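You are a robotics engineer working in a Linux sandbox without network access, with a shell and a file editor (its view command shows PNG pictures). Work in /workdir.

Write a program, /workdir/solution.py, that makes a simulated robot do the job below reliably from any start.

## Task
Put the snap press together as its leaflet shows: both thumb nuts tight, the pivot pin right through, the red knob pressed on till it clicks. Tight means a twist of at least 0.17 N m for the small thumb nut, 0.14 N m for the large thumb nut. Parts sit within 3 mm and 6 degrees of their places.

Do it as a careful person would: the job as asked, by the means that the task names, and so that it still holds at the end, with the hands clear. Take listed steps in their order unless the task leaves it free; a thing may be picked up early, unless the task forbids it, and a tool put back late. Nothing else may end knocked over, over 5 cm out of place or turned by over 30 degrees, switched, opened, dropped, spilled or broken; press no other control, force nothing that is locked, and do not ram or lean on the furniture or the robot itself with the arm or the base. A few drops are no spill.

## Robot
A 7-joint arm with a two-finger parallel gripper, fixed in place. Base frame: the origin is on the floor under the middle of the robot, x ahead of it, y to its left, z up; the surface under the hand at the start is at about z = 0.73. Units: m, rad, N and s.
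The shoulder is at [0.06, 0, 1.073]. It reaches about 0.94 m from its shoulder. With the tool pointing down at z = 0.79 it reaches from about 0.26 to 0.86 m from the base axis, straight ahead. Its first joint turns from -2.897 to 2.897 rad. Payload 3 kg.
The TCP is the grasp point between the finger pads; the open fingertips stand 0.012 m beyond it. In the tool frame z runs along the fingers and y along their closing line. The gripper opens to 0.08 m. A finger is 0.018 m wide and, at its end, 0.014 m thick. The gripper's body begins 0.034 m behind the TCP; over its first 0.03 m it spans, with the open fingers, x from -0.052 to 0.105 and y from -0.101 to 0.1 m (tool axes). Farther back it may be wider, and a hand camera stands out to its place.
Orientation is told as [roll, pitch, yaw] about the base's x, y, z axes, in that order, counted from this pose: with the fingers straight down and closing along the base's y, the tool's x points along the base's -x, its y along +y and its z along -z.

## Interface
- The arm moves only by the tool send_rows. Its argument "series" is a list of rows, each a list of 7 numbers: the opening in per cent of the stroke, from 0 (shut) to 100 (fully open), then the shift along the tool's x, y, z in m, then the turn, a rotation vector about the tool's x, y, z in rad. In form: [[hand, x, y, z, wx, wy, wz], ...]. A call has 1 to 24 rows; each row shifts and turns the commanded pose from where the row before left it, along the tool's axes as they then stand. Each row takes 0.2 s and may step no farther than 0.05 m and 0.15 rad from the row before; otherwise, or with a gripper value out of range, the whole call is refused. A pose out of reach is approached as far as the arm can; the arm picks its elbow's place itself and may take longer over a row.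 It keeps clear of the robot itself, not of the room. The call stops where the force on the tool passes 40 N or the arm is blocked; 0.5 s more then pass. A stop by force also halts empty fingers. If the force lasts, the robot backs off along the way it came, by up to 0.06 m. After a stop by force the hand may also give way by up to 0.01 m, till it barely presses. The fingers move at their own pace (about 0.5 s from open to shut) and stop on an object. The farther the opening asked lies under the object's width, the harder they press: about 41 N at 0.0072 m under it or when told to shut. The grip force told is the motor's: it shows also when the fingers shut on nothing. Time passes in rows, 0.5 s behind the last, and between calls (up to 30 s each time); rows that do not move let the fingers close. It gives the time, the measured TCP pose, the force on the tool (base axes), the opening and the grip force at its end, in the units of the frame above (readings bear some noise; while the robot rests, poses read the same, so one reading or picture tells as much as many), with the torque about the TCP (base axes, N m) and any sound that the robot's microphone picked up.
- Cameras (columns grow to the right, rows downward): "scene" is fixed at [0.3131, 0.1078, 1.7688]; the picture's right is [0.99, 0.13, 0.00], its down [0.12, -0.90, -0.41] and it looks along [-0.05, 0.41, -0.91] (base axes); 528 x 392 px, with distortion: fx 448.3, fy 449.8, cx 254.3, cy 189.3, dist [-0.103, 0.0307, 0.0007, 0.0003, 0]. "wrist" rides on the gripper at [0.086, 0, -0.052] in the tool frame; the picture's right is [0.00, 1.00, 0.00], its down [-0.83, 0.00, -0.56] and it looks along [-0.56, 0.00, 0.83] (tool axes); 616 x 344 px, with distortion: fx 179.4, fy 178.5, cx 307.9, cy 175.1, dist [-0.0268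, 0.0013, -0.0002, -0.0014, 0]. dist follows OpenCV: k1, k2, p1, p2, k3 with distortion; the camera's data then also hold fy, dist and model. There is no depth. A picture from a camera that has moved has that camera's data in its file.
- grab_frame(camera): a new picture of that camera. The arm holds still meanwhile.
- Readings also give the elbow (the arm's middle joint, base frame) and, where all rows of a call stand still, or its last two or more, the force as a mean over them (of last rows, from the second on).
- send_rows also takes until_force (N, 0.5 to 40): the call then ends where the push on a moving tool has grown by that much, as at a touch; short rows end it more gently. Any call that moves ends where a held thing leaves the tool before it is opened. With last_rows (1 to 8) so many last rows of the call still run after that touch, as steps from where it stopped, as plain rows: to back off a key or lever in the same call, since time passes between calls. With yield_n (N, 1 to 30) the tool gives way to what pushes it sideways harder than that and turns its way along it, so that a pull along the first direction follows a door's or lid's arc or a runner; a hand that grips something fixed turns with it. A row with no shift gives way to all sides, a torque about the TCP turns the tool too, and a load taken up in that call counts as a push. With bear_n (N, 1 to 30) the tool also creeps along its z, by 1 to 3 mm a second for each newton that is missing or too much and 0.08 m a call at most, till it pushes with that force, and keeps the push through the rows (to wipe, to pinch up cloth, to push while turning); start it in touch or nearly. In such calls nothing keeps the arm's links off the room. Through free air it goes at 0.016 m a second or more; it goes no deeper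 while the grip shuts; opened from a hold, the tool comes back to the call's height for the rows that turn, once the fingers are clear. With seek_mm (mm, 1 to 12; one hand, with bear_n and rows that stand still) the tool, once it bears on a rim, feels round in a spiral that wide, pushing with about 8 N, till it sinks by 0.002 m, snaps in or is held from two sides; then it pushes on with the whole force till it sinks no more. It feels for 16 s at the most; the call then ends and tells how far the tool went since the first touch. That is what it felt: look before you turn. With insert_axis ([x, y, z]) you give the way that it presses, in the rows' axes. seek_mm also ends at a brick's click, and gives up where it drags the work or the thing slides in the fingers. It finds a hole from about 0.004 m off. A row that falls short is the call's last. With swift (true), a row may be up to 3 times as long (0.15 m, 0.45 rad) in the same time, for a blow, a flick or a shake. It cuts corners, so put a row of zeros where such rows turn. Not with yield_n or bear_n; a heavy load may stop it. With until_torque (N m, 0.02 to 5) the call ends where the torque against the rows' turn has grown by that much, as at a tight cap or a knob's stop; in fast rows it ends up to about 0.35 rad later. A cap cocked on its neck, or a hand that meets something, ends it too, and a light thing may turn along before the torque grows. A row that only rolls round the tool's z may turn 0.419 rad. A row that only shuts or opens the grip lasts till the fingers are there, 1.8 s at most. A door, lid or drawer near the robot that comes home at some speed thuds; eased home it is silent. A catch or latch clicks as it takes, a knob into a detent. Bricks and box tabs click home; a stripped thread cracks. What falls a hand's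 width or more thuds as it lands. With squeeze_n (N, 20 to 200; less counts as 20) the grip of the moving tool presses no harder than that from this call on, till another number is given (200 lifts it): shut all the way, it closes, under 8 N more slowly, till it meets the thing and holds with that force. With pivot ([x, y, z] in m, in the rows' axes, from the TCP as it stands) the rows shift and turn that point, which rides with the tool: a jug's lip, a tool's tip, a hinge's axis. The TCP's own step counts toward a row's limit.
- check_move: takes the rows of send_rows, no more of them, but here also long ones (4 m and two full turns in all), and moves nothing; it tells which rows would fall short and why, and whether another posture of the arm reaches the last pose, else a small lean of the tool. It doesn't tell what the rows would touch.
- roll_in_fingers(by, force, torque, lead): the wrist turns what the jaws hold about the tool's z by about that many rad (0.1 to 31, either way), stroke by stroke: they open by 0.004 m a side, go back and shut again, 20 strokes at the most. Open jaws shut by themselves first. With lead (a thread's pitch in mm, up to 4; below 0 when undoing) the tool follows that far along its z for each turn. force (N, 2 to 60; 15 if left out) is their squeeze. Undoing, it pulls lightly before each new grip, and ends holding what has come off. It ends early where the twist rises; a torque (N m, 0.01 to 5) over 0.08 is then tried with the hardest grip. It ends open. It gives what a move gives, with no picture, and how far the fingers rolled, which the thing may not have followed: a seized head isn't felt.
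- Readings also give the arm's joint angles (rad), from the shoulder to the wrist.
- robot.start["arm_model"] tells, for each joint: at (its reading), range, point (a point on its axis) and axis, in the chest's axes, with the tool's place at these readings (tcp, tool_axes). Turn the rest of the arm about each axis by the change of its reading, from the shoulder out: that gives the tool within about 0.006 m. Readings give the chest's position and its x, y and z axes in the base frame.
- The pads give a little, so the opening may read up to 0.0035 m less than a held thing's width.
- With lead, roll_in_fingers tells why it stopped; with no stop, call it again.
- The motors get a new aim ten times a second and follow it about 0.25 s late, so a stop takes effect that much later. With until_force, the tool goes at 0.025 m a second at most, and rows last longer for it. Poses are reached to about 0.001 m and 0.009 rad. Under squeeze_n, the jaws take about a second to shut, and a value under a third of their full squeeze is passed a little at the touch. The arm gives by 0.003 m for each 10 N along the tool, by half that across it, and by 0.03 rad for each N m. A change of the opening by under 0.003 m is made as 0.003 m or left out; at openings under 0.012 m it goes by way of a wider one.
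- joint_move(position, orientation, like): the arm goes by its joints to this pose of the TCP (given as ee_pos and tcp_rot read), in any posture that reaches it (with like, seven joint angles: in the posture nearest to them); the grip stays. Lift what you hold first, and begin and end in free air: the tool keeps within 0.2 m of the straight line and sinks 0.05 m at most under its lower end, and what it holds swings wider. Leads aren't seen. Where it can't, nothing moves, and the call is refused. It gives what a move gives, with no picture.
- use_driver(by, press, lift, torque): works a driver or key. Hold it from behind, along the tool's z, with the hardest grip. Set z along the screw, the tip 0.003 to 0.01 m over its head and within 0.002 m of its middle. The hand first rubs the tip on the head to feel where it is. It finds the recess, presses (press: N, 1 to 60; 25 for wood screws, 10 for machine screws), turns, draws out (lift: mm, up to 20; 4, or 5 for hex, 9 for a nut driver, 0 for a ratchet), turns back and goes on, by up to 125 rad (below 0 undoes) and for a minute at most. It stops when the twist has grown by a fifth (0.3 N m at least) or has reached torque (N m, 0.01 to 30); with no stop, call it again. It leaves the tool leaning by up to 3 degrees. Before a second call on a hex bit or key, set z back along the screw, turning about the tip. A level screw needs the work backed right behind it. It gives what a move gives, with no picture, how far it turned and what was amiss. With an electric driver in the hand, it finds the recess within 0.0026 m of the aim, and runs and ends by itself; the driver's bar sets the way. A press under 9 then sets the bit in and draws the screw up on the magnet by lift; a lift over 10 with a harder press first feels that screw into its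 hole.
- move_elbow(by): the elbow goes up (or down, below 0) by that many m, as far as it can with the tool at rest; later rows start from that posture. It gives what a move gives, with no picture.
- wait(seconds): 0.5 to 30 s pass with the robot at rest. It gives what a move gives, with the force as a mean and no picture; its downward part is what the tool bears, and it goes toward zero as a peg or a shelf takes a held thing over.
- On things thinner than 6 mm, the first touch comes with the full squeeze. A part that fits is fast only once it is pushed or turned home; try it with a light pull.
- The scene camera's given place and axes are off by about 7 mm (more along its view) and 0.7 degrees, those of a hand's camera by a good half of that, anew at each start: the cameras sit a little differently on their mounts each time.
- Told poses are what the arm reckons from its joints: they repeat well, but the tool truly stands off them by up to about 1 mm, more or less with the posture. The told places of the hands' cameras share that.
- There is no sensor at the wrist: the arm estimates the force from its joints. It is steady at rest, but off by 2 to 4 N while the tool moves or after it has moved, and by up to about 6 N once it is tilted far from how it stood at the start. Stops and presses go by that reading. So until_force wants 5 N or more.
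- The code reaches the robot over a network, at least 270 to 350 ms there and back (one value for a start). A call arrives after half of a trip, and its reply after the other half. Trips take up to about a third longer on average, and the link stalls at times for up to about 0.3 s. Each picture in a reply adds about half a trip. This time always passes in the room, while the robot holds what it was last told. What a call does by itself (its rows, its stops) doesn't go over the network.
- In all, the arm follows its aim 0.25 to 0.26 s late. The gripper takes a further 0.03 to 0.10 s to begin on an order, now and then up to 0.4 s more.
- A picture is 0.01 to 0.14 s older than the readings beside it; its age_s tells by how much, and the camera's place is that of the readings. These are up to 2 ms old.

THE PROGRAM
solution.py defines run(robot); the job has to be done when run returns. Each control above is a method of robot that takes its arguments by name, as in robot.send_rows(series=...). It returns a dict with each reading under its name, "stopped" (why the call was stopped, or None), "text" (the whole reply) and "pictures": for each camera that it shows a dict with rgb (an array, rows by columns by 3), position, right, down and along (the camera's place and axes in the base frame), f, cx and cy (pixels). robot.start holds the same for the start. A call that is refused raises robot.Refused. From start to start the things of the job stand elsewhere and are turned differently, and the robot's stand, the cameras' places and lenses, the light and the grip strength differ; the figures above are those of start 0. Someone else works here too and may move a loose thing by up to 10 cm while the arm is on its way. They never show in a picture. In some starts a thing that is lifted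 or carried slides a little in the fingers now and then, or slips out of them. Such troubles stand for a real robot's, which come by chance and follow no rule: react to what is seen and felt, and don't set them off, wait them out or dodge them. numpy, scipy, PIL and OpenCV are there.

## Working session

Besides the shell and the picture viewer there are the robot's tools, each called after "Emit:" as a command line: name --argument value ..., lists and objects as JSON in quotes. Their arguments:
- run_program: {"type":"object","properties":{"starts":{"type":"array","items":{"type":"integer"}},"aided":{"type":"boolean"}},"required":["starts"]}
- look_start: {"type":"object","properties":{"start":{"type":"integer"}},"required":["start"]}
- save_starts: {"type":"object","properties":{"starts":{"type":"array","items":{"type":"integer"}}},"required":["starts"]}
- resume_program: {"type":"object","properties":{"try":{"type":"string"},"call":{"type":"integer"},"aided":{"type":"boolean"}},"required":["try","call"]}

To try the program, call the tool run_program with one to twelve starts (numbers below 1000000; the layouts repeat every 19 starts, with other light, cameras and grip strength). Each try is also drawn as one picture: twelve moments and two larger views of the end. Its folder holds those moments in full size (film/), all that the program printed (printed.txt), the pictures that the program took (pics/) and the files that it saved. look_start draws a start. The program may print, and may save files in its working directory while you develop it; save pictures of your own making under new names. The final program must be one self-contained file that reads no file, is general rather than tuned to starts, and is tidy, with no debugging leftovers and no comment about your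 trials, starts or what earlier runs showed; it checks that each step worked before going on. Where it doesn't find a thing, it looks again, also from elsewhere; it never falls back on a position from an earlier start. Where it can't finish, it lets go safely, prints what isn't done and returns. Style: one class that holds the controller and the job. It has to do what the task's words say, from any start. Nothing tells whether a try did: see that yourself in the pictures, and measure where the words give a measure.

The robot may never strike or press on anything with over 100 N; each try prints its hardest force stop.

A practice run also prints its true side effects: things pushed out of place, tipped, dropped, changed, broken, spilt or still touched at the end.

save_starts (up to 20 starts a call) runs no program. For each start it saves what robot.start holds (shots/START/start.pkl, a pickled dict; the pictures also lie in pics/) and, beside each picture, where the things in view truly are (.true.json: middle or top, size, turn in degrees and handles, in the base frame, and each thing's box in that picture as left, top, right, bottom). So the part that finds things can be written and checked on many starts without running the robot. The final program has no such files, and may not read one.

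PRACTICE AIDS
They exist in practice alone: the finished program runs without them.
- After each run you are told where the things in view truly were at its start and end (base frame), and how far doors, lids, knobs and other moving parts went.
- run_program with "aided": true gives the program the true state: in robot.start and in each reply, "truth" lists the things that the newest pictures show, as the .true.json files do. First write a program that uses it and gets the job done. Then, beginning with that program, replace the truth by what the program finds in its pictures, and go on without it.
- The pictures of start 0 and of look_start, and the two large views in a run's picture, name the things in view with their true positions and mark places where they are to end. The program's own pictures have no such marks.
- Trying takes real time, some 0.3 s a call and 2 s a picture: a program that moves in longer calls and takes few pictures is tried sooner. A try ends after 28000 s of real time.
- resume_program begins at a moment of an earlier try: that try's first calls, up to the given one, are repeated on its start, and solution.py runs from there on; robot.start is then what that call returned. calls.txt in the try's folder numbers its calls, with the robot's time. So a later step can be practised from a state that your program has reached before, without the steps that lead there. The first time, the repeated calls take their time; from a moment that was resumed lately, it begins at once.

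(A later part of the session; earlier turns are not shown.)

```bash
cd /workdir; grep "^T" runs/014_start5/log.txt
```

```text
T 8 47 200 -0.09/37.7/0/11 -0.09/37.7/0/9 -0.05/37.7/0/6 -0.03/37.7/0/3 0.05/37.7/0/-0 -0.03/37.7/0/-3 -0.06/37.7/0/-6 -0.14/37.7/0/-8 -0.14/37.7/0/-11 -0.12/37.7/0/-11 [-11.0]
T 8 0 200 -0.17/24.1/25/11 -0.04/24.1/25/9 0.12/23.7/25/6 0.13/23.7/25/3 0.30/24.1/25/0 0.12/24.1/25/-2 0.10/24.1/25/-5 0.14/24.4/25/-8 0.17/24.4/24/-11 -0.01/37.4/0/-12 [-11.0]
T 8 0 20 -0.20/24.4/18/11 -0.04/24.1/18/9 -0.14/24.1/18/6 0.01/24.1/18/3 0.18/24.1/18/1 0.01/24.1/18/-3 0.05/24.4/19/-5 0.04/24.4/19/-8 -0.01/24.4/19/-11 -0.08/37.4/0/-11 [-11.0]
T 6 0 200 -0.04/24.1/25/11 -0.04/23.7/25/9 -0.09/23.7/25/6 0.01/23.7/25/3 0.14/23.7/25/0 0.16/23.7/25/-3 0.18/24.1/24/-6 0.03/24.1/25/-9 -0.01/24.1/26/-11 -0.07/38.1/0/-12 [-12.0]
T 4.5 0 200 -0.24/23.7/25/11 -0.02/23.7/25/9 0.00/23.7/25/6 0.07/23.7/25/3 0.11/23.7/25/0 0.21/23.7/25/-2 0.08/23.7/25/-5 0.07/24.1/25/-8 0.02/24.1/25/-11 -0.09/38.1/0/-11 [-12.0]
T 9.5 0 200 -0.22/24.1/25/11 -0.08/24.1/25/8 -0.26/23.7/25/5 0.11/23.7/25/3 0.21/23.7/24/0 0.22/24.1/24/-3 0.13/24.1/25/-6 0.20/24.4/25/-8 0.05/24.4/25/-11 -0.07/37.4/0/-12 [-12.0]
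```

```bash
cd /workdir && ls && wc -l src/*.py && cat src/a_geo.py src/b_parts.py
```

```text
__pycache__
b.pkl
b2.pkl
bases.pkl
d2.py
d3.py
d4.py
d5.py
dev.py
dims.py
eng.py
ex.py
fit0.pkl
fit13.pkl
fit17.pkl
fit3.pkl
fit4.pkl
fit9.pkl
geo.py
lg.py
mk.py
mont.py
near9.pkl
o1.txt
o2.txt
pics
rect.py
runs
shots
show.py
solution.py
src
src_old
stage1.py
stage2.py
start0
t1.py
t2.py
t3.py
t4.py
t5.py
t6.py
t7.py
t8.py
tail.py
tl.py
top.py
tri.py
v
x1.py
x2.py
x3.py
  162 src/a_geo.py
  119 src/b_parts.py
  283 src/c_see.py
  109 src/d_plan.py
  369 src/e_job.py
 1042 total
"""Puts the snap press together as its leaflet shows.

Lengths are in m, except in the drawings of the parts, which are in mm. A pose is a 4 x 4 matrix.
The press frame has its origin on the bench under the ring seat, x along the lever, y toward the
hem guide and z up.
"""
from itertools import islice, product
from types import SimpleNamespace

import cv2
import numpy as np
from scipy.spatial import ConvexHull, cKDTree
from scipy.spatial.transform import Rotation

MM = 1e-3
UP = np.array([0.0, 0.0, 1.0])
FINGERS_DOWN = np.diag([-1.0, 1.0, -1.0])


# ---------------------------------------------------------------- poses

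def pose(place=(0, 0, 0), turn=(0, 0, 0)):
    """A pose from a place and a rotation vector or matrix."""
    out = np.eye(4)
    out[:3, :3] = turn if np.ndim(turn) == 2 else Rotation.from_rotvec(turn).as_matrix()
    out[:3, 3] = place
    return out


def flat(x, y, z, yaw=0.0):
    return pose((x, y, z), (0, 0, yaw))


def invert(frame):
    return pose(-frame[:3, :3].T @ frame[:3, 3], frame[:3, :3].T)


def apply(frame, points):
    return np.asarray(points) @ frame[:3, :3].T + frame[:3, 3]


def shifted(frame, by):
    return pose(frame[:3, 3] + by, frame[:3, :3])


def turn_of(frame):
    return Rotation.from_matrix(frame[:3, :3]).as_rotvec()


def length(vector):
    return np.linalg.norm(vector, axis=-1)


def dot(a, b):
    return (a * b).sum(-1)


def unit(vector):
    return vector / (length(vector)[..., None] + 1e-12)


def tool_angles(tool):
    """The tool's lean (a level rotation vector) and its heading, within the wrist's range."""
    axis = np.cross(tool[:3, 2], UP)
    lean = unit(axis) * np.arctan2(length(axis), -tool[2, 2])
    level = pose(turn=-lean)[:3, :3] @ tool[:3, :3] @ FINGERS_DOWN
    bearing = np.arctan2(tool[1, 3], tool[0, 3])
    heading = np.arctan2(level[1, 0], level[0, 0])
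    return lean, bearing + (heading - bearing + 0.75 * np.pi) % (2 * np.pi) - 0.75 * np.pi


def tool_pose(place, heading, lean=(0, 0, 0)):
    return pose(place, lean) @ flat(0, 0, 0, heading) @ pose(turn=FINGERS_DOWN)


# ---------------------------------------------------------------- shapes, drawn in mm

def box(xs, ys, zs):
    return np.array([(x, y, z) for x in xs for y in ys for z in zs], float)


def rounded_box(xs, ys, zs, radius):
    corners = box(xs, ys, zs)
    outward = np.sign(corners - corners.mean(0))
    bulges = unit(box((0, 1), (0, 1), (0, 1))[1:])
    return np.vstack([corners + outward * radius * (bulge - 1) for bulge in bulges])


def circle(radius, z, at=(0, 0), corners=24):
    angles = np.arange(corners) * 2 * np.pi / corners
    return np.c_[at[0] + radius * np.cos(angles), at[1] + radius * np.sin(angles), np.full(corners, z)]


def lathe(*profile, at=(0, 0)):
    """A round solid from (radius, z) pairs."""
    return np.vstack([circle(radius, z, at) for radius, z in profile])


def rectangle(xs, ys, z):
    return box(xs, ys, [z])[[0, 1, 3, 2]]


def along_y(points):
    return points[:, [0, 2, 1]]


def thinned(points, cell):
    return points[np.unique((points / cell).round() @ [1, 1e4, 1e8], return_index=True)[1]]


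def make_shape(coats, solids, rims=(), grain=2.0):
    """Convex solids with their colours, and the rims (loop, normal) of holes and marks on their faces.

    The shape holds the solids' planes and corners, a skin of points, and samples of all edges:
    point, tangent, the normals of the two faces, whether it is sharp, its solid and its length.
    """
    planes, corners, edges, skin = [], [], [], []
    for owner, points in enumerate(solids):
        hull = ConvexHull(points)
        normals = hull.equations[:, :3]
        planes.append(np.unique(hull.equations.round(5), axis=0) * [1, 1, 1, MM])
        corners.append(points[hull.vertices] * MM)
        for i, triangle in enumerate(hull.simplices):
            a, b, c = points[triangle]
            steps = 1 + int(length(points[triangle] - [b, c, a]).max() / grain)
            u, v = np.array(np.tril_indices(steps + 1))[..., None] / steps
            skin.append(a + u * (b - a) + v * (c - b))
            for opposite, j in enumerate(hull.neighbors[i]):
                bend = normals[i] @ normals[j]
                if j > i and bend < 0.99999:
                    edges.append((*points[np.delete(triangle, opposite)], normals[i], normals[j], bend < 0.6, owner))
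    for loop, normal in rims:
        edges += [(a, b, normal, normal, True, -1) for a, b in zip(loop, np.roll(loop, 1, 0))]
    samples = []
    for a, b, left, right, sharp, owner in edges:
        count = max(1, round(length(b - a) / 2))
        samples += [[*(a + share * (b - a)) * MM, *unit(b - a), *left, *right, sharp, owner, length(b - a) * MM / count]
                    for share in (np.arange(count) + 0.5) / count]
    samples = np.array(samples)
    for owner, faces in enumerate(planes):
        outside = (samples[:, :3] @ faces[:, :3].T + faces[:, 3]).max(1) > 1e-4
        samples = samples[outside | np.isin(samples[:, 13], (owner, -1))]
    every = np.vstack(corners)
    return SimpleNamespace(
        coats=np.resize(coats.split(), len(solids)), planes=planes, corners=corners, edges=samples,
        skin=thinned(np.vstack(skin), grain) * MM, middle=(every.min(0) + every.max(0)) / 2,
        radius=length(np.ptp(every, axis=0)) / 2)


def hidden(shape, frame, eye, points):
    """Which of the points the shape hides from the eye."""
    eye, points = apply(invert(frame), eye), apply(invert(frame), points)
    out = np.zeros(len(points), bool)
    for faces, corners in zip(shape.planes, shape.corners):
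        middle = corners.mean(0)
        near = length(np.cross(unit(points - eye), middle - eye)) < length(corners - middle).max()
        start = faces[:, :3] @ eye + faces[:, 3] + 1e-4
        end = points[near] @ faces[:, :3].T + faces[:, 3] + 1e-4
        cut = start / np.where(start == end, 1e-12, start - end)
        enters, leaves = np.where(start > end, cut, 0).max(1), np.where(start < end, cut, 1).min(1)
        out[near] |= np.maximum(enters, 0) < np.minimum(leaves, 1)
    return out


def drum(radius, low, high, bevel=0.0, at=(0, 0)):
    return lathe((radius - bevel, low), (radius, low + bevel), (radius, high - bevel), (radius - bevel, high), at=at)


def both_faces(loop, low, high, turn=lambda points: points):
    """The rims of a hole that goes through from one height to another."""
    return [(turn(loop + [0, 0, z]), turn(UP[None] * side)[0]) for z, side in ((low, -1), (high, 1))]


# ---------------------------------------------------------------- the hand, the press and its parts

def grip(xs, ys, zs, axis=1, cost=0.0):
    """The holds on a block that the pads close on along an axis: (tool's pose, width, cost) each."""
    block, holds = box(xs, ys, zs) * MM, []
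    middle = block.mean(0)
    for side, pitch in product((1, -1), np.radians(np.arange(0, 360, 10))):
        closing = side * np.eye(3)[axis]
        fingers = Rotation.from_rotvec(closing * pitch).apply(np.eye(3)[axis - 1])
        front = ((block - middle) @ fingers).min()
        holds += [(pose(middle + fingers * (front + depth * MM - FINGERTIP), np.c_[np.cross(closing, fingers), closing, fingers]),
                   np.ptp(block[:, axis]), cost + shallow)
                  for depth, shallow in GRIP_DEPTHS if depth < 9.5 - front / MM]
    return holds


def round_grip(radius, low, high, cost=0.0):
    holds = grip((0, 0), (-radius, radius), (low, high), 1, cost)
    return holds[:len(holds) // 2]


def make_part(name, shape, downs=((0, 0, -1),), round=False, holds=(), on=None, seat=(0, 0, 0), turn=(0, 0, 0), entry=0):
    """A shape with the directions, in its own frame, on which it can rest; a round one is so about z.

    It belongs at the seat in the frame of the part that it goes on, and it comes there along its own
    z from the entry, where it may first touch.
    """
    rests = [pose(turn=Rotation.align_vectors([-UP], [down])[0].as_matrix()) for down in downs]
    tools, widths, costs = map(np.array, zip(*holds)) if holds else ((), (), ())
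    return SimpleNamespace(name=name, rests=rests, round=round, holds=tools, widths=widths, costs=costs, on=on,
                           seat=pose(np.array(seat) * MM, turn), entry=entry * MM, **vars(shape))


FINGERTIP = 0.012
GRIP_DEPTHS = (4, 1.6), (6, 0.7), (9, 0.25), (12, 0.05), (15, 0.0)
FINGER = make_shape('any', [box((-9, 9), (0, 15), (-6, 12)),
                            np.vstack([box((-9, 9), (7, 15), [-5]), box((-11, 11), (10, 27), (-25, -40))])])
PALM = make_shape('any', [np.vstack([box((-24, 24), (-102, 102), [-33]), box((-34, 34), (-102, 102), (-46, -104))])], grain=4)
WRIST = make_shape('any', [np.vstack([lathe((12, -30), (23, -45), (23, -75), at=(86, 0)), box([30], (-22, 22), (-60, -104))]),
                           lathe((45, -54), (54, -56), (54, -104), (48, -170)), drum(68, -290, -165)], grain=6)

ROUND_RESTS = (0, 0, -1), (1, 0, 0), (0, 0, 1)
FLAT_RESTS = (0, 0, -1), (0, 1, 0), (0, -1, 0)
BASE = make_part('base', make_shape(
    'blue blue blue steel steel steel steel blue blue',
    [rounded_box((-150, 50), (-50, 80), (-2, 14), 3), rounded_box((-140.3, -47.1), (-20, 20), (5, 80), 3),
     drum(23.7, 10, 18.4), box((-123.8, -63.3), (-20.2, -19), (38, 60.5)),
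     np.vstack([box((-126, -104), (-11, 11), (79, 104.7)), box((-123.2, -106.8), (-8.2, 8.2), [107.5])]),
     lathe((4, 95), (4, 123.3), (2, 125.3), at=(-115, 0)), lathe((3, 10), (3, 39.5), (1, 41.5), at=(0, 56)),
     box((-19.8, -16), (38, 75), (10, 17)), box((16, 19.8), (38, 75), (10, 17))],
    [(circle(19.1, 18.4), UP)], grain=2.5))
LEAFLET = make_part('leaflet', make_shape(
    'any', [np.vstack([box((-280, 147), (148, 341), [0]), box((-280, 147), [294], [262])])], grain=4))
STAND = make_part('pin stand', make_shape(
    'any', [box((-73, 19), (-17, 43), (0, 10)), drum(13.5, 0, 46, at=(-50, 13)), box((-14, 14), (-17, 0), (0, 19)),
            box((-12, 12), (7, 12), (0, 32)), box((-12, 12), (28, 34), (0, 32))]))

HOLDER = make_part(
    'die holder', make_shape('black', [drum(18, 0, 18)], [(circle(7.4, 18), UP)]),
    ROUND_RESTS, True, round_grip(18, 0, 18), BASE, (0, 0, 14), entry=5)
DIE = make_part(
    'lower die', make_shape('brass', [drum(7, 0, 22, 1)]),
    ROUND_RESTS[:2], True, round_grip(7, 8, 21), HOLDER, (0, 0, 8.4), entry=10)
GUIDE = make_part(
    'hem guide', make_shape('orange', [box((-26, 26), (-25.7, -18.3), (0, 25.7)), box((-15, 15), (-20, 16), (0, 12))],
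                            both_faces(circle(3.5, 0), 0, 12)),
    [(0, 0, -1), (0, -1, 0), (0, 0.371, 0.929)], False,
    grip((-15, 15), (-6, 10), (0, 12), 0) + grip((-26, 26), (-25.7, -18.3), (8, 25.7), 0, 0.9)
    + grip((-8, 8), (-25.7, -18.3), (12, 25.7), 1, 0.7), BASE, (0, 56, 14), entry=28)
SMALL_NUT = make_part(
    'small thumb nut', make_shape('brass', [drum(12.4, 3, 18), drum(8, 0, 4)], both_faces(circle(3.2, 0), 0, 18)),
    ROUND_RESTS, True, round_grip(12.4, 3, 18), BASE, (0, 56, 26), entry=16)
HEAD = make_part(
    'press head', make_shape(
        'blue', [box((-140, 18.5), (-18, 18), (0, 28)), box((-76, -47), (-18, -7.6), (20, 88)),
                 box((-76, -47), (7.6, 18), (20, 88)), box((-76, -71), (-18, 18), (20, 86))],
        both_faces(circle(6.25, 0), 0, 28) + both_faces(rectangle((-126.2, -103.8), (-11.2, 11.2), 0), 0, 28)
        + both_faces(circle(4.3, 0, (-60, 76)), -18, 18, along_y)),
    FLAT_RESTS, False, grip((-70, -52), (-18, 18), (70, 88)) + grip((-76, -47), (-9, 9), (70, 88), 0, 0.6),
    BASE, (0, 0, 80), entry=46)
LARGE_NUT = make_part(
    'large thumb nut', make_shape('green', [drum(16.8, 3, 18), drum(10, 0, 4)], both_faces(circle(4, 0), 0, 18)),
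    ROUND_RESTS, True, round_grip(16.8, 3, 18), HEAD, (-115, 0, 28), entry=18)
SPRING = make_part(
    'return spring', make_shape('steel', [drum(9.3, 0, 25.8, 0.6)], both_faces(circle(7.4, 0), 0, 25.8)),
    ROUND_RESTS[:2], True, round_grip(9.3, 6, 25.8), HEAD, (0, 0, 28))
RAM = make_part(
    'press ram', make_shape('steel mirror', [drum(11, 72, 84), lathe((5, 0), (6, 1), (6, 74))]),
    [(0, 0, -1), (0.9975, 0, -0.07), (0, 0, 1), (0.95, 0, -0.31)], True,
    round_grip(11, 72, 84) + round_grip(6, 44, 60, 0.5) + round_grip(6, 26, 42, 1.0), HEAD, (0, 0, -18), entry=72)
LEVER = make_part(
    'press lever', make_shape(
        'black black steel',
        [np.vstack([along_y(drum(10, -7, 7, at=(0, 10))), box([75], (-7, 7), [0]), box([88], (-7, 7), (13, 20))]),
         box((80, 160), (-7, 7), (13, 20)), drum(4, 15, 30.5, at=(148, 0))],
        both_faces(circle(4.25, 0, (0, 10)), -7, 7, along_y)),
    FLAT_RESTS, False, grip((50, 66), (-7, 7), (0, 20)) + grip((28, 44), (-7, 7), (0, 20), 1, 0.6)
    + grip((82, 98), (-7, 7), (13, 20), 1, 0.8), HEAD, (-60, 0, 66), entry=22)
PIN = make_part(
    'pivot pin', make_shape('brass steel', [drum(10, -17.5, 0, 1), lathe((3.7, -1), (3.7, 41), (1.5, 44))]),
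    [(1, 0, 0), (0, 0, -1)], True, round_grip(10, -17.5, -7.5), HEAD, (-60, -18, 76), (-np.pi / 2, 0, 0), -44)
KNOB = make_part(
    'palm knob', make_shape('red', [drum(12.7, 0, 16), lathe((16.8, 14.6), (16.8, 22.1), (15.8, 24.5), (13.6, 25.5))]),
    ROUND_RESTS, True, round_grip(16.8, 14.6, 22.1), LEVER, (148, 0, 20), entry=10.5)

LEAFLET_ORDER = HOLDER, DIE, GUIDE, SMALL_NUT, HEAD, LARGE_NUT, SPRING, RAM, LEVER, PIN, KNOB
THREADS = {SMALL_NUT.name: (1.0, 0.17), LARGE_NUT.name: (1.25, 0.14)}  # pitch in mm, tight twist in N m
SEARCH_ORDER = HEAD, GUIDE, LARGE_NUT, KNOB, LEVER, HOLDER, PIN, SMALL_NUT, DIE, RAM, SPRING
```

```bash
cd /workdir && cat src/c_see.py
```

```text
# ---------------------------------------------------------------- pictures

GREYS = 'black', 'steel', 'mirror'
LIKELY, SURE = 1.55, 2.1
SEATED = 0.005, 0.005, 0.0002, 0.002, 0.002, 0.1
LOOSE = 0.005, 0.005, 0.002, 0.05, 0.05, 0.1


def make_view(picture):
    """A picture with its camera; blockers lists the (part, pose) pairs that hide things in it."""
    axes = Rotation.from_matrix(np.array([picture['right'], picture['down'], picture['along']]).T)
    image = cv2.GaussianBlur(picture['rgb'].astype(np.float32), (0, 0), 0.6)
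    logs = np.log(image + 6)
    tints = np.dstack([logs[..., 0] - logs[..., 1], logs[..., 1] - logs[..., 2], logs[..., 1]])
    wood = (abs(tints[..., 0] - 0.35) < 0.2) & (abs(tints[..., 1] - 0.52) < 0.27)
    return SimpleNamespace(
        image=image, tints=tints - np.median(tints[wood if wood.any() else ~wood], 0), blockers=[],
        camera=pose(picture['position'], axes.as_matrix()), distortion=np.array(picture['dist'], float),
        focal=np.array([picture['f'], picture['fy']]), centre=np.array([picture['cx'], picture['cy']]))


def evidence(view, colour):
    """For each pixel, from -1 to 1, how well it shows the colour; tints count from the bench's wood."""
    red, yellow, light = view.tints.transpose(2, 0, 1)
    plain = np.minimum(0.22 - abs(red + 0.1), 0.25 - yellow) / 0.05
    grey = (-0.17 - yellow) / 0.08
    tests = {
        'blue': lambda: [(-0.33 - red) / 0.08, (-0.33 - yellow) / 0.1],
        'green': lambda: [(-0.3 - red) / 0.1, (yellow + 0.3) / 0.08],
        'red': lambda: [(red - 0.6 * yellow - 0.42) / 0.1, (red - 0.12) / 0.08],
        'orange': lambda: [(red - 0.28 * yellow - 0.12) / 0.05, (0.45 - red + 0.6 * yellow) / 0.1],
        'brass': lambda: [(yellow - 0.22) / 0.1, (0.1 - red + 0.28 * yellow) / 0.05],
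        'black': lambda: [plain, np.maximum((-0.75 - light) / 0.2, np.minimum(grey, 0.2 - light))],
        'steel': lambda: [plain, np.maximum(grey, np.minimum((-0.3 - light) / 0.2, 0))],
        'mirror': lambda: [plain, (light + 1.2) / 0.2, np.maximum(grey, np.minimum((-0.2 - light) / 0.2, 0.3))],
        'wood': lambda: [(0.13 - abs(red)) / 0.04, (0.22 - abs(yellow)) / 0.06, (light + 1.1) / 0.2]}
    return np.clip(np.minimum.reduce(tests[colour]()), -1, 1)


def project(view, points, camera=None):
    local = apply(invert(view.camera if camera is None else camera), points)
    depth = np.maximum(local[..., 2], 1e-3)
    x, y = np.clip(local[..., 0] / depth, -4, 4), np.clip(local[..., 1] / depth, -4, 4)
    k1, k2, p1, p2, k3 = view.distortion
    r2 = np.minimum(x * x + y * y, 6)
    gain = 1 + r2 * (k1 + r2 * (k2 + r2 * k3))
    return np.stack([x * gain + 2 * p1 * x * y + p2 * (r2 + 2 * x * x),
                     y * gain + 2 * p2 * x * y + p1 * (r2 + 2 * y * y)], -1) * view.focal + view.centre


def back_project(view, pixels, height):
    """Where the rays of these pixels reach the height."""
    pixels = np.asarray(pixels, float)
    plain = cv2.undistortPoints(((pixels - view.centre) / view.focal).reshape(-1, 1, 2), np.eye(3), view.distortion)
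    rays = np.c_[plain[:, 0], np.ones(len(plain))] @ view.camera[:3, :3].T
    points = view.camera[:3, 3] + rays * (height - view.camera[2, 3]) / np.minimum(rays[:, 2:], -1e-3)
    return points.reshape(*pixels.shape[:-1], 3)


def in_picture(view, pixels, margin=3):
    return ((pixels > margin) & (pixels < np.array(view.image.shape[1::-1]) - 1 - margin)).all(-1)


def in_sight(view, points, blockers=()):
    seen = in_picture(view, project(view, points))
    for part, frame in [*view.blockers, *blockers]:
        seen[seen] = ~hidden(part, frame, view.camera[:3, 3], points[seen])
    return seen


def silhouette(view, things, colours=None):
    """A mask of the (part, pose) pairs, or of their solids with one of these colours."""
    mask = np.zeros(view.image.shape[:2], np.uint8)
    for part, frame in things:
        for corners, coat in zip(part.corners, part.coats):
            if colours is None or coat in ('any', *colours):
                pixels = project(view, apply(frame, corners))
                cv2.fillConvexPoly(mask, cv2.convexHull((pixels * 8).astype(np.int32)), 1, cv2.LINE_8, 3)
    return mask


def grown(mask, by):
    return cv2.dilate(mask, np.ones((2 * by + 1, 2 * by + 1)))


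def level_grid(centre, half, step):
    offsets = np.arange(-half, half + 1) * step
    return centre + np.dstack([*np.meshgrid(offsets, offsets), np.zeros((len(offsets),) * 2)])


def from_above(views, maps, centre, half, step):
    """What each view's map shows at the points of a level grid."""
    coarse = level_grid(centre, half // 6 + 1, 6 * step)
    zoom = np.c_[np.eye(2) * 6, np.full(2, half - 6 * (half // 6 + 1))]
    return np.array([cv2.remap(image, cv2.warpAffine(project(view, coarse).astype(np.float32), zoom, (2 * half + 1,) * 2),
                               None, cv2.INTER_LINEAR) for view, image in zip(views, maps)])


def outline(view, part, frame, blockers=()):
    """Samples of the edges in sight: their points (part's frame), pixels, normals and weights."""
    edges = part.edges
    toward = apply(invert(frame), view.camera[:3, 3]) - edges[:, :3]
    left, right = dot(toward, edges[:, 6:9]) > 0, dot(toward, edges[:, 9:12]) > 0
    edges = edges[(left != right) | (left & (edges[:, 12] > 0))]
    edges = edges[in_sight(view, apply(frame, edges[:, :3]), [(part, frame), *blockers])]
    points = edges[:, :3]
    pixels = project(view, apply(frame, points))
    runs = project(view, apply(frame, points + edges[:, 3:6] * edges[:, 14:])) - pixels
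    return points, pixels, unit(runs[:, ::-1] * [-1, 1]), np.minimum(length(runs), 4)


def nearest_edges(view, pixels, normals, reach):
    """How far along each normal the picture has its likeliest edge, and how strong that is."""
    offsets = np.arange(-reach - 1, reach + 1.01, 0.5)
    across = pixels[:, None] + offsets[:, None] * normals[:, None]
    sideways = (normals[:, ::-1] * [0.7, -0.7])[:, None]
    profile = sum(cv2.remap(view.image, (across + side * sideways).astype(np.float32), None, cv2.INTER_CUBIC,
                            borderMode=cv2.BORDER_REPLICATE) for side in (-1, 0, 1)) / 3
    slope = length(profile[:, 2:] - profile[:, :-2])
    before, here, after, offsets = slope[:, :-2], slope[:, 1:-1], slope[:, 2:], offsets[2:-2]
    peaks = here * (here > before) * (here >= after)
    best = np.arange(len(pixels)), (peaks * np.exp(-(offsets / reach) ** 2)).argmax(1)
    fine = 0.25 * (before - after)[best] / np.minimum((before - 2 * here + after)[best], -1e-6)
    return offsets[best[1]] + np.clip(fine, -0.5, 0.5), peaks[best]


def fit_edges(views, part, place, spreads, blockers=(), reaches=(4, 3, 2, 1.5, 1.5)):
    """Fits the part's edges to the pictures.

    place(values) gives the part's pose and the cameras' poses; spreads tells how far each value
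    is expected from zero. Returns the values and the share of the outline that lies on an edge.
    """
    spreads = np.asarray(spreads, float)
    values, support = np.zeros(len(spreads)), 0.0
    for reach in reaches:
        frame, cameras = place(values)
        nudged = [place(values + 1e-5 * axis) for axis in np.eye(len(values))]
        found = []
        for i, view in enumerate(views):
            view.camera = cameras[i]
            points, pixels, normals, weights = outline(view, part, frame, blockers)
            if len(points):
                slopes = [((project(view, apply(other, points), moved[i]) - pixels) * normals).sum(1) / 1e-5
                          for other, moved in nudged]
                found.append(np.column_stack([*nearest_edges(view, pixels, normals, reach), weights, *slopes]))
        if not found:
            return values, 0.0
        found = np.vstack(found)
        misses, strengths, weights, slopes = *found[:, :3].T, found[:, 3:]
        step = np.zeros(len(values))
        for _ in range(6):
            trust = weights * np.minimum(strengths / 25, 1) / (1 + ((misses - slopes @ step) * 4 / reach) ** 2)
            step = np.linalg.solve(slopes.T @ (slopes * trust[:, None]) + np.diag(spreads ** -2),
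                                   slopes.T @ (trust * misses) - values / spreads ** 2)
        values = values + step
        support = weights @ ((abs(misses - slopes @ step) < 0.7) * np.minimum(strengths / 8, 1)) / (weights.sum() + 8)
    for view, camera in zip(views, place(values)[1]):
        view.camera = camera
    return values, support


def fit_pose(views, part, frame, spreads, known=(), reaches=(3, 2, 1.5, 1.5), axes=np.eye(3)):
    """The pose near frame that fits best; spreads are for shifts along the axes and turns about them."""
    cameras, middle = [view.camera for view in views], apply(frame, part.middle)

    def place(values):
        return pose(middle + axes @ values[:3], axes @ values[3:]) @ shifted(frame, -middle), cameras

    values, support = fit_edges(views, part, place, spreads, known, reaches)
    fitted = place(values)[0]
    if part.round:
        fitted = fitted @ flat(0, 0, 0, -turn_of(invert(frame) @ fitted)[2])
    return fitted, support


def close_up(part, frame, point, radius):
    """The part with only those of its edges that lie near the point."""
    near = length(apply(frame, part.edges[:, :3]) - point) < radius
    return SimpleNamespace(**{**vars(part), 'edges': part.edges[near]})


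def clues(view, part, known):
    """The evidence of the part's colours, less what the hand and the known things account for."""
    covered, maps = silhouette(view, known) > 0, {}
    for colour in set(part.coats):
        clue = evidence(view, colour)
        clue[covered] = np.maximum(clue[covered], 0)
        alike = silhouette(view, view.blockers + known, GREYS if colour in GREYS else [colour])
        maps[colour] = np.where(grown(alike, 1), 0, clue)
    return maps


def colour_fit(views, maps, part, frame):
    """How much of the silhouette shows the part's colours, less how much of its border does."""
    sums, areas = np.zeros(2), np.full(2, 20.0)
    for view, colours in zip(views, maps):
        shown = np.max([np.where(silhouette(view, [(part, frame)], [colour]), clue, -2) for colour, clue in colours.items()], 0)
        inner = np.uint8(shown > -2)
        around = grown(inner, 4) > grown(inner, 1)
        sums += shown[inner > 0].sum(), np.maximum(colours[part.coats[0]][around], 0).sum()
        areas += abs(shown[inner > 0]).sum(), around.sum()
    return (sums / areas) @ [1, -1]


def resting(part, rest, spot, yaw):
    """The part's pose in one of its rests, with its middle over the spot on the ground."""
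    frame = flat(0, 0, 0, yaw) @ rest
    lowest = apply(frame, np.vstack(part.corners))[:, 2].min()
    return shifted(frame, spot - np.append(apply(frame, part.middle)[:2], lowest))


def guesses(views, maps, part, rest, centre, span):
    """Poses in this rest on the ground round the centre whose slices agree best with the views' colours."""
    step = np.clip(part.radius / 15, 0.0025, 0.005)
    half, size = int(span / step), int(part.radius / step) + 4
    frame = resting(part, rest, np.zeros(3), 0.0)
    layers = []
    top = apply(frame, np.vstack(part.corners))[:, 2].max()
    for height in (min(0.25 * top, 0.012), 0.55 * top, 0.93 * top):
        points = apply(invert(frame), level_grid(height * UP, size, step))
        inside = np.array([(points @ faces[:, :3].T + faces[:, 3]).max(-1) < step / 4 for faces in part.planes])
        for colour in maps[0]:
            inner = np.float32(inside[part.coats == colour].any(0))
            if inner.any():
                votes = from_above(views, [each[colour] for each in maps], centre + height * UP, half + size, step)
                votes = np.minimum(votes, 2 * votes)
                border = grown(inner, 3) - grown(inner, 1)
                layers.append((votes.sum(0) / (np.maximum(abs(votes), abs(votes) > 0.1).sum(0) + 0.7), inner - border * inner.sum() / border.sum() / 2))
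    area = sum((stamp > 0).sum() for _, stamp in layers)
    best, turned = np.full((2, 2 * half + 1, 2 * half + 1), -1.0)
    for yaw in [0.0] if part.round and abs(rest[2, 2]) > 0.99 else np.arange(0, 2 * np.pi, 1.6 * step / part.radius):
        turn = cv2.getRotationMatrix2D((size, size), -np.degrees(yaw), 1)
        scores = sum(cv2.matchTemplate(level, cv2.warpAffine(stamp, turn, stamp.shape), cv2.TM_CCORR)
                     for level, stamp in layers) / area
        turned[scores > best], best = yaw, np.maximum(best, scores)
    peaks = (best == grown(best, 2)) & (best > 0.3)
    return [(score, resting(part, rest, spot, yaw))
            for score, spot, yaw in zip(best[peaks], level_grid(centre, half, step)[peaks], turned[peaks])]


def sunk_in(part, frame, known):
    """Whether the part would reach well into one of the known things."""
    for other, place in known:
        points = apply(invert(place) @ frame, part.skin[::11])
        if any(((points @ faces[:, :3].T + faces[:, 3]).max(1) < -0.004).mean() > 0.05 for faces in other.planes):
            return True
    return False


def search(views, part, known, areas):
    """The merit of the likeliest pose of the part on these (centre, span) areas, and that pose."""
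    maps = [clues(view, part, known) for view in views]
    best = 0.0, None
    for number, rest in enumerate(part.rests):
        options = [(score - 0.4 * length(frame[:3, 3] - areas[0][0]), frame) for area in areas
                   for score, frame in guesses(views, maps, part, rest, *area)]
        options.sort(key=lambda option: -option[0])
        for score, frame in islice((option for option in options if not sunk_in(part, option[1], known)), 6):
            middle = apply(frame, part.middle)
            order = np.argsort([length(view.camera[:3, 3] - middle) + 1 - in_sight(view, apply(frame, part.skin[::23]), known).mean()
                                for view in views])[:4]
            near, near_maps = [views[i] for i in order], [maps[i] for i in order]
            reaches = (6, 5, 4, 3, 2, 1.5) if part.radius > 0.04 else (2, 2, 1.5)
            for yaw in [0] if part.round and abs(rest[2, 2]) > 0.99 else [0, np.pi]:
                start = flat(*middle, yaw) @ shifted(frame, -middle)
                fitted, support = fit_pose(near, part, start, LOOSE if number else SEATED, known, reaches)
                merit = score + 1.5 * support + 0.5 * colour_fit(near, near_maps, part, fitted) - 0.1 * (number > 0)
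                best = max(best, (merit, fitted), key=lambda entry: entry[0])
            if best[0] > SURE:
                return best
    return best


def strange_things(views, known, centre):
    """Points that no view shows as bare bench and that the known things don't explain."""
    maps = [np.where(grown(silhouette(view, view.blockers + known), 3), 0, -evidence(view, 'wood')) for view in views]
    points, standing = [], True
    for height in np.arange(0.005, 0.08, 0.012):
        votes = from_above(views, maps, centre + height * UP, 75, 0.008)
        standing = standing & (votes.sum(0) > 2.2) & (votes.min(0) > -0.5)
        points.append(level_grid(centre + height * UP, 75, 0.008)[standing])
    return np.vstack(points)
```

```bash
cd /workdir && cat src/d_plan.py
```

```text
# ---------------------------------------------------------------- planning

GAP = 0.010
OUT_OF_REACH = 50.0
FINGER_POINTS = np.vstack([thinned(FINGER.skin, 0.005), *FINGER.corners])
BODY_POINTS = np.vstack([thinned(PALM.skin, 0.009), *PALM.corners, thinned(WRIST.skin[WRIST.skin[:, 2] > -0.07], 0.008),
                         thinned(WRIST.skin, 0.025)])
HAND_POINTS = np.float32(np.vstack([FINGER_POINTS, FINGER_POINTS * [1, -1, 1], BODY_POINTS]))
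HAND_SIDES = np.float32(np.repeat([0.5, -0.5, 0], [len(FINGER_POINTS)] * 2 + [len(BODY_POINTS)]))
SPINS = np.array([flat(0, 0, 0, angle) for angle in np.radians(np.arange(0, 360, 15))])


def hand_shapes(tool, opening):
    return [(PALM, tool)] + [(FINGER, tool @ flat(0, 0, 0, side) @ flat(0, opening / 2, 0)) for side in (0, np.pi)]


def hand_clouds(tools, openings):
    """Points all over the hand, for each of these poses and openings."""
    tools = np.float32(tools)
    spread = HAND_SIDES[:, None] * (np.float32(openings)[..., None] * tools[:, :3, 1])[:, None]
    return HAND_POINTS @ tools[:, :3, :3].transpose(0, 2, 1) + tools[:, None, :3, 3] + spread


def headroom(clouds, obstacles, ground, margins):
    """For each sideways margin, how far each cloud of points stands over the ground and the obstacles."""
    cell = margins[0] / 2
    low = np.array([clouds[..., 0].min(), clouds[..., 1].min()]) - margins[-1]
    rows, columns = [((clouds[..., axis] - low[axis]) / cell + 0.5).astype(np.int32) for axis in (0, 1)]
    relief = np.full(np.array([rows.max(), columns.max()]) + int(margins[-1] / cell) + 1, ground, np.float32)
    cells = np.round((obstacles[:, :2] - low) / cell).astype(int)
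    inside = ((cells >= 0) & (cells < relief.shape)).all(1)
    np.maximum.at(relief, tuple(cells[inside].T), np.float32(obstacles[inside, 2]))
    index, rooms = rows * relief.shape[1] + columns, []
    for more in np.diff([0, *margins]):
        size = 2 * round(more / cell) + 1
        relief = cv2.dilate(relief, cv2.getStructuringElement(cv2.MORPH_ELLIPSE, (size, size)))
        rooms.append((clouds[..., 2] - relief.take(index)).min(1))
    return np.array(rooms)


def strain(tools, shoulder):
    """A cost that grows as the arm, with its elbow up, nears the end of its reach or of its wrist's ranges."""
    fingers, camera_side = tools[..., :3, 2], tools[..., :3, 0]
    flange = tools[..., :3, 3] - 0.207 * fingers - shoulder
    forearm = unit(flange * [1, 1, 0]) - UP / 2
    for _ in range(3):
        offset = unit(forearm - dot(forearm, fingers)[..., None] * fingers)
        wrist = flange - 0.088 * offset
        stretch = length(wrist)
        dip = np.arccos(np.minimum((stretch ** 2 + 0.0476) / (0.7856 * stretch), 1))[..., None] + 0.21
        forearm = unit(wrist) * np.cos(dip) + unit(np.cross(wrist, np.cross(wrist, UP))) * np.sin(dip)
    roll = np.arctan2(dot(np.cross(offset, camera_side), fingers), -dot(offset, camera_side))
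    roll = abs((roll + 0.75 * np.pi) % (2 * np.pi) - np.pi)
    bend = np.arccos(np.clip(dot(forearm, fingers), -1, 1))
    nearness = np.array([(stretch - 0.685) / 0.032, (0.3 - stretch) / 0.07, (roll - 2.3) / 0.42, (0.55 - bend) / 0.35])
    return (np.maximum(nearness, 0) ** 2 + OUT_OF_REACH * (nearness > 1)).sum(0) + 0.01 * roll


def station(part, frame, obstacles, ground, shoulder):
    """For each hold of the part at this pose, the best pose of the tool, coming from above, and its cost."""
    tools = (frame @ (SPINS if part.round else SPINS[:1]))[None] @ part.holds[:, None]
    lean = np.arccos(np.clip(-tools[..., 2, 2], -1, 1))
    costs = (lean / 0.5) ** 2 + (tools[..., 2, 1] / 0.2) ** 2 + OUT_OF_REACH * (lean > 1.13)
    open_to = costs < 8
    costs[open_to] += strain(tools[open_to], shoulder)
    open_to = costs < 8
    costs[~open_to] = OUT_OF_REACH
    if open_to.any():
        clouds = hand_clouds(tools[open_to], part.widths[open_to.nonzero()[0]] + GAP)
        rooms = headroom(clouds, obstacles, ground, (0.002, 0.004, 0.008, 0.014))
        own = headroom(clouds, apply(frame, part.skin), ground, [0.002])[0]
        costs[open_to] += OUT_OF_REACH * (np.minimum(rooms[0], own) < 0.0007)
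        costs[open_to] += [0.8, 0.4, 0.15] @ np.clip(1 - rooms[1:] / 0.003, 0, 1)
    best = np.arange(len(costs)), costs.argmin(1)
    return SimpleNamespace(frame=frame, tools=tools[best], costs=costs[best])


def carry(part, start, end):
    """The best way to take the part from one station to another in one hold."""
    costs = part.costs + start.costs + end.costs
    best = costs.argmin()
    hold = invert(start.frame) @ start.tools[best]
    return SimpleNamespace(cost=costs[best], hold=hold, width=part.widths[best], goal=end.tools[best] @ invert(hold))


def widest_stroke(top, opening, obstacles, ground):
    """The pose from which the hand can turn a nut farthest clockwise, and how far."""
    step = 0.04
    headings = np.arctan2(top[1], top[0]) + np.arange(3.2, -1.7, -step)
    best, widest = None, 0.0
    for depth in (0.007, 0.005, 0.0032):
        tools = [tool_pose(top + UP * (FINGERTIP - depth), heading) for heading in headings]
        free = headroom(hand_clouds(tools, opening), obstacles, ground, [0.003])[0] > 0.001
        runs = np.cumsum(free) - np.maximum.accumulate(np.cumsum(free) * ~free)
        sweep = min(step * (runs.max() - 1), 2.6)
        if sweep > 1.4 * widest:
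            best, widest = tools[runs.argmax() - (runs.max() + round(sweep / step)) // 2], sweep
    return best, widest


def between(start, end, step, turn=0.14):
    """The tool's poses on the way, so far apart at the most; the heading keeps within the wrist's range."""
    (lean, heading), (last_lean, last_heading) = tool_angles(start), tool_angles(end)
    shift = end[:3, 3] - start[:3, 3]
    count = 1 + int(max(length(shift) / step, (abs(last_heading - heading) + length(last_lean - lean)) / turn))
    return [tool_pose(start[:3, 3] + share * shift, heading + share * (last_heading - heading),
                      lean + share * (last_lean - lean)) for share in np.arange(1, count + 1) / count]
```

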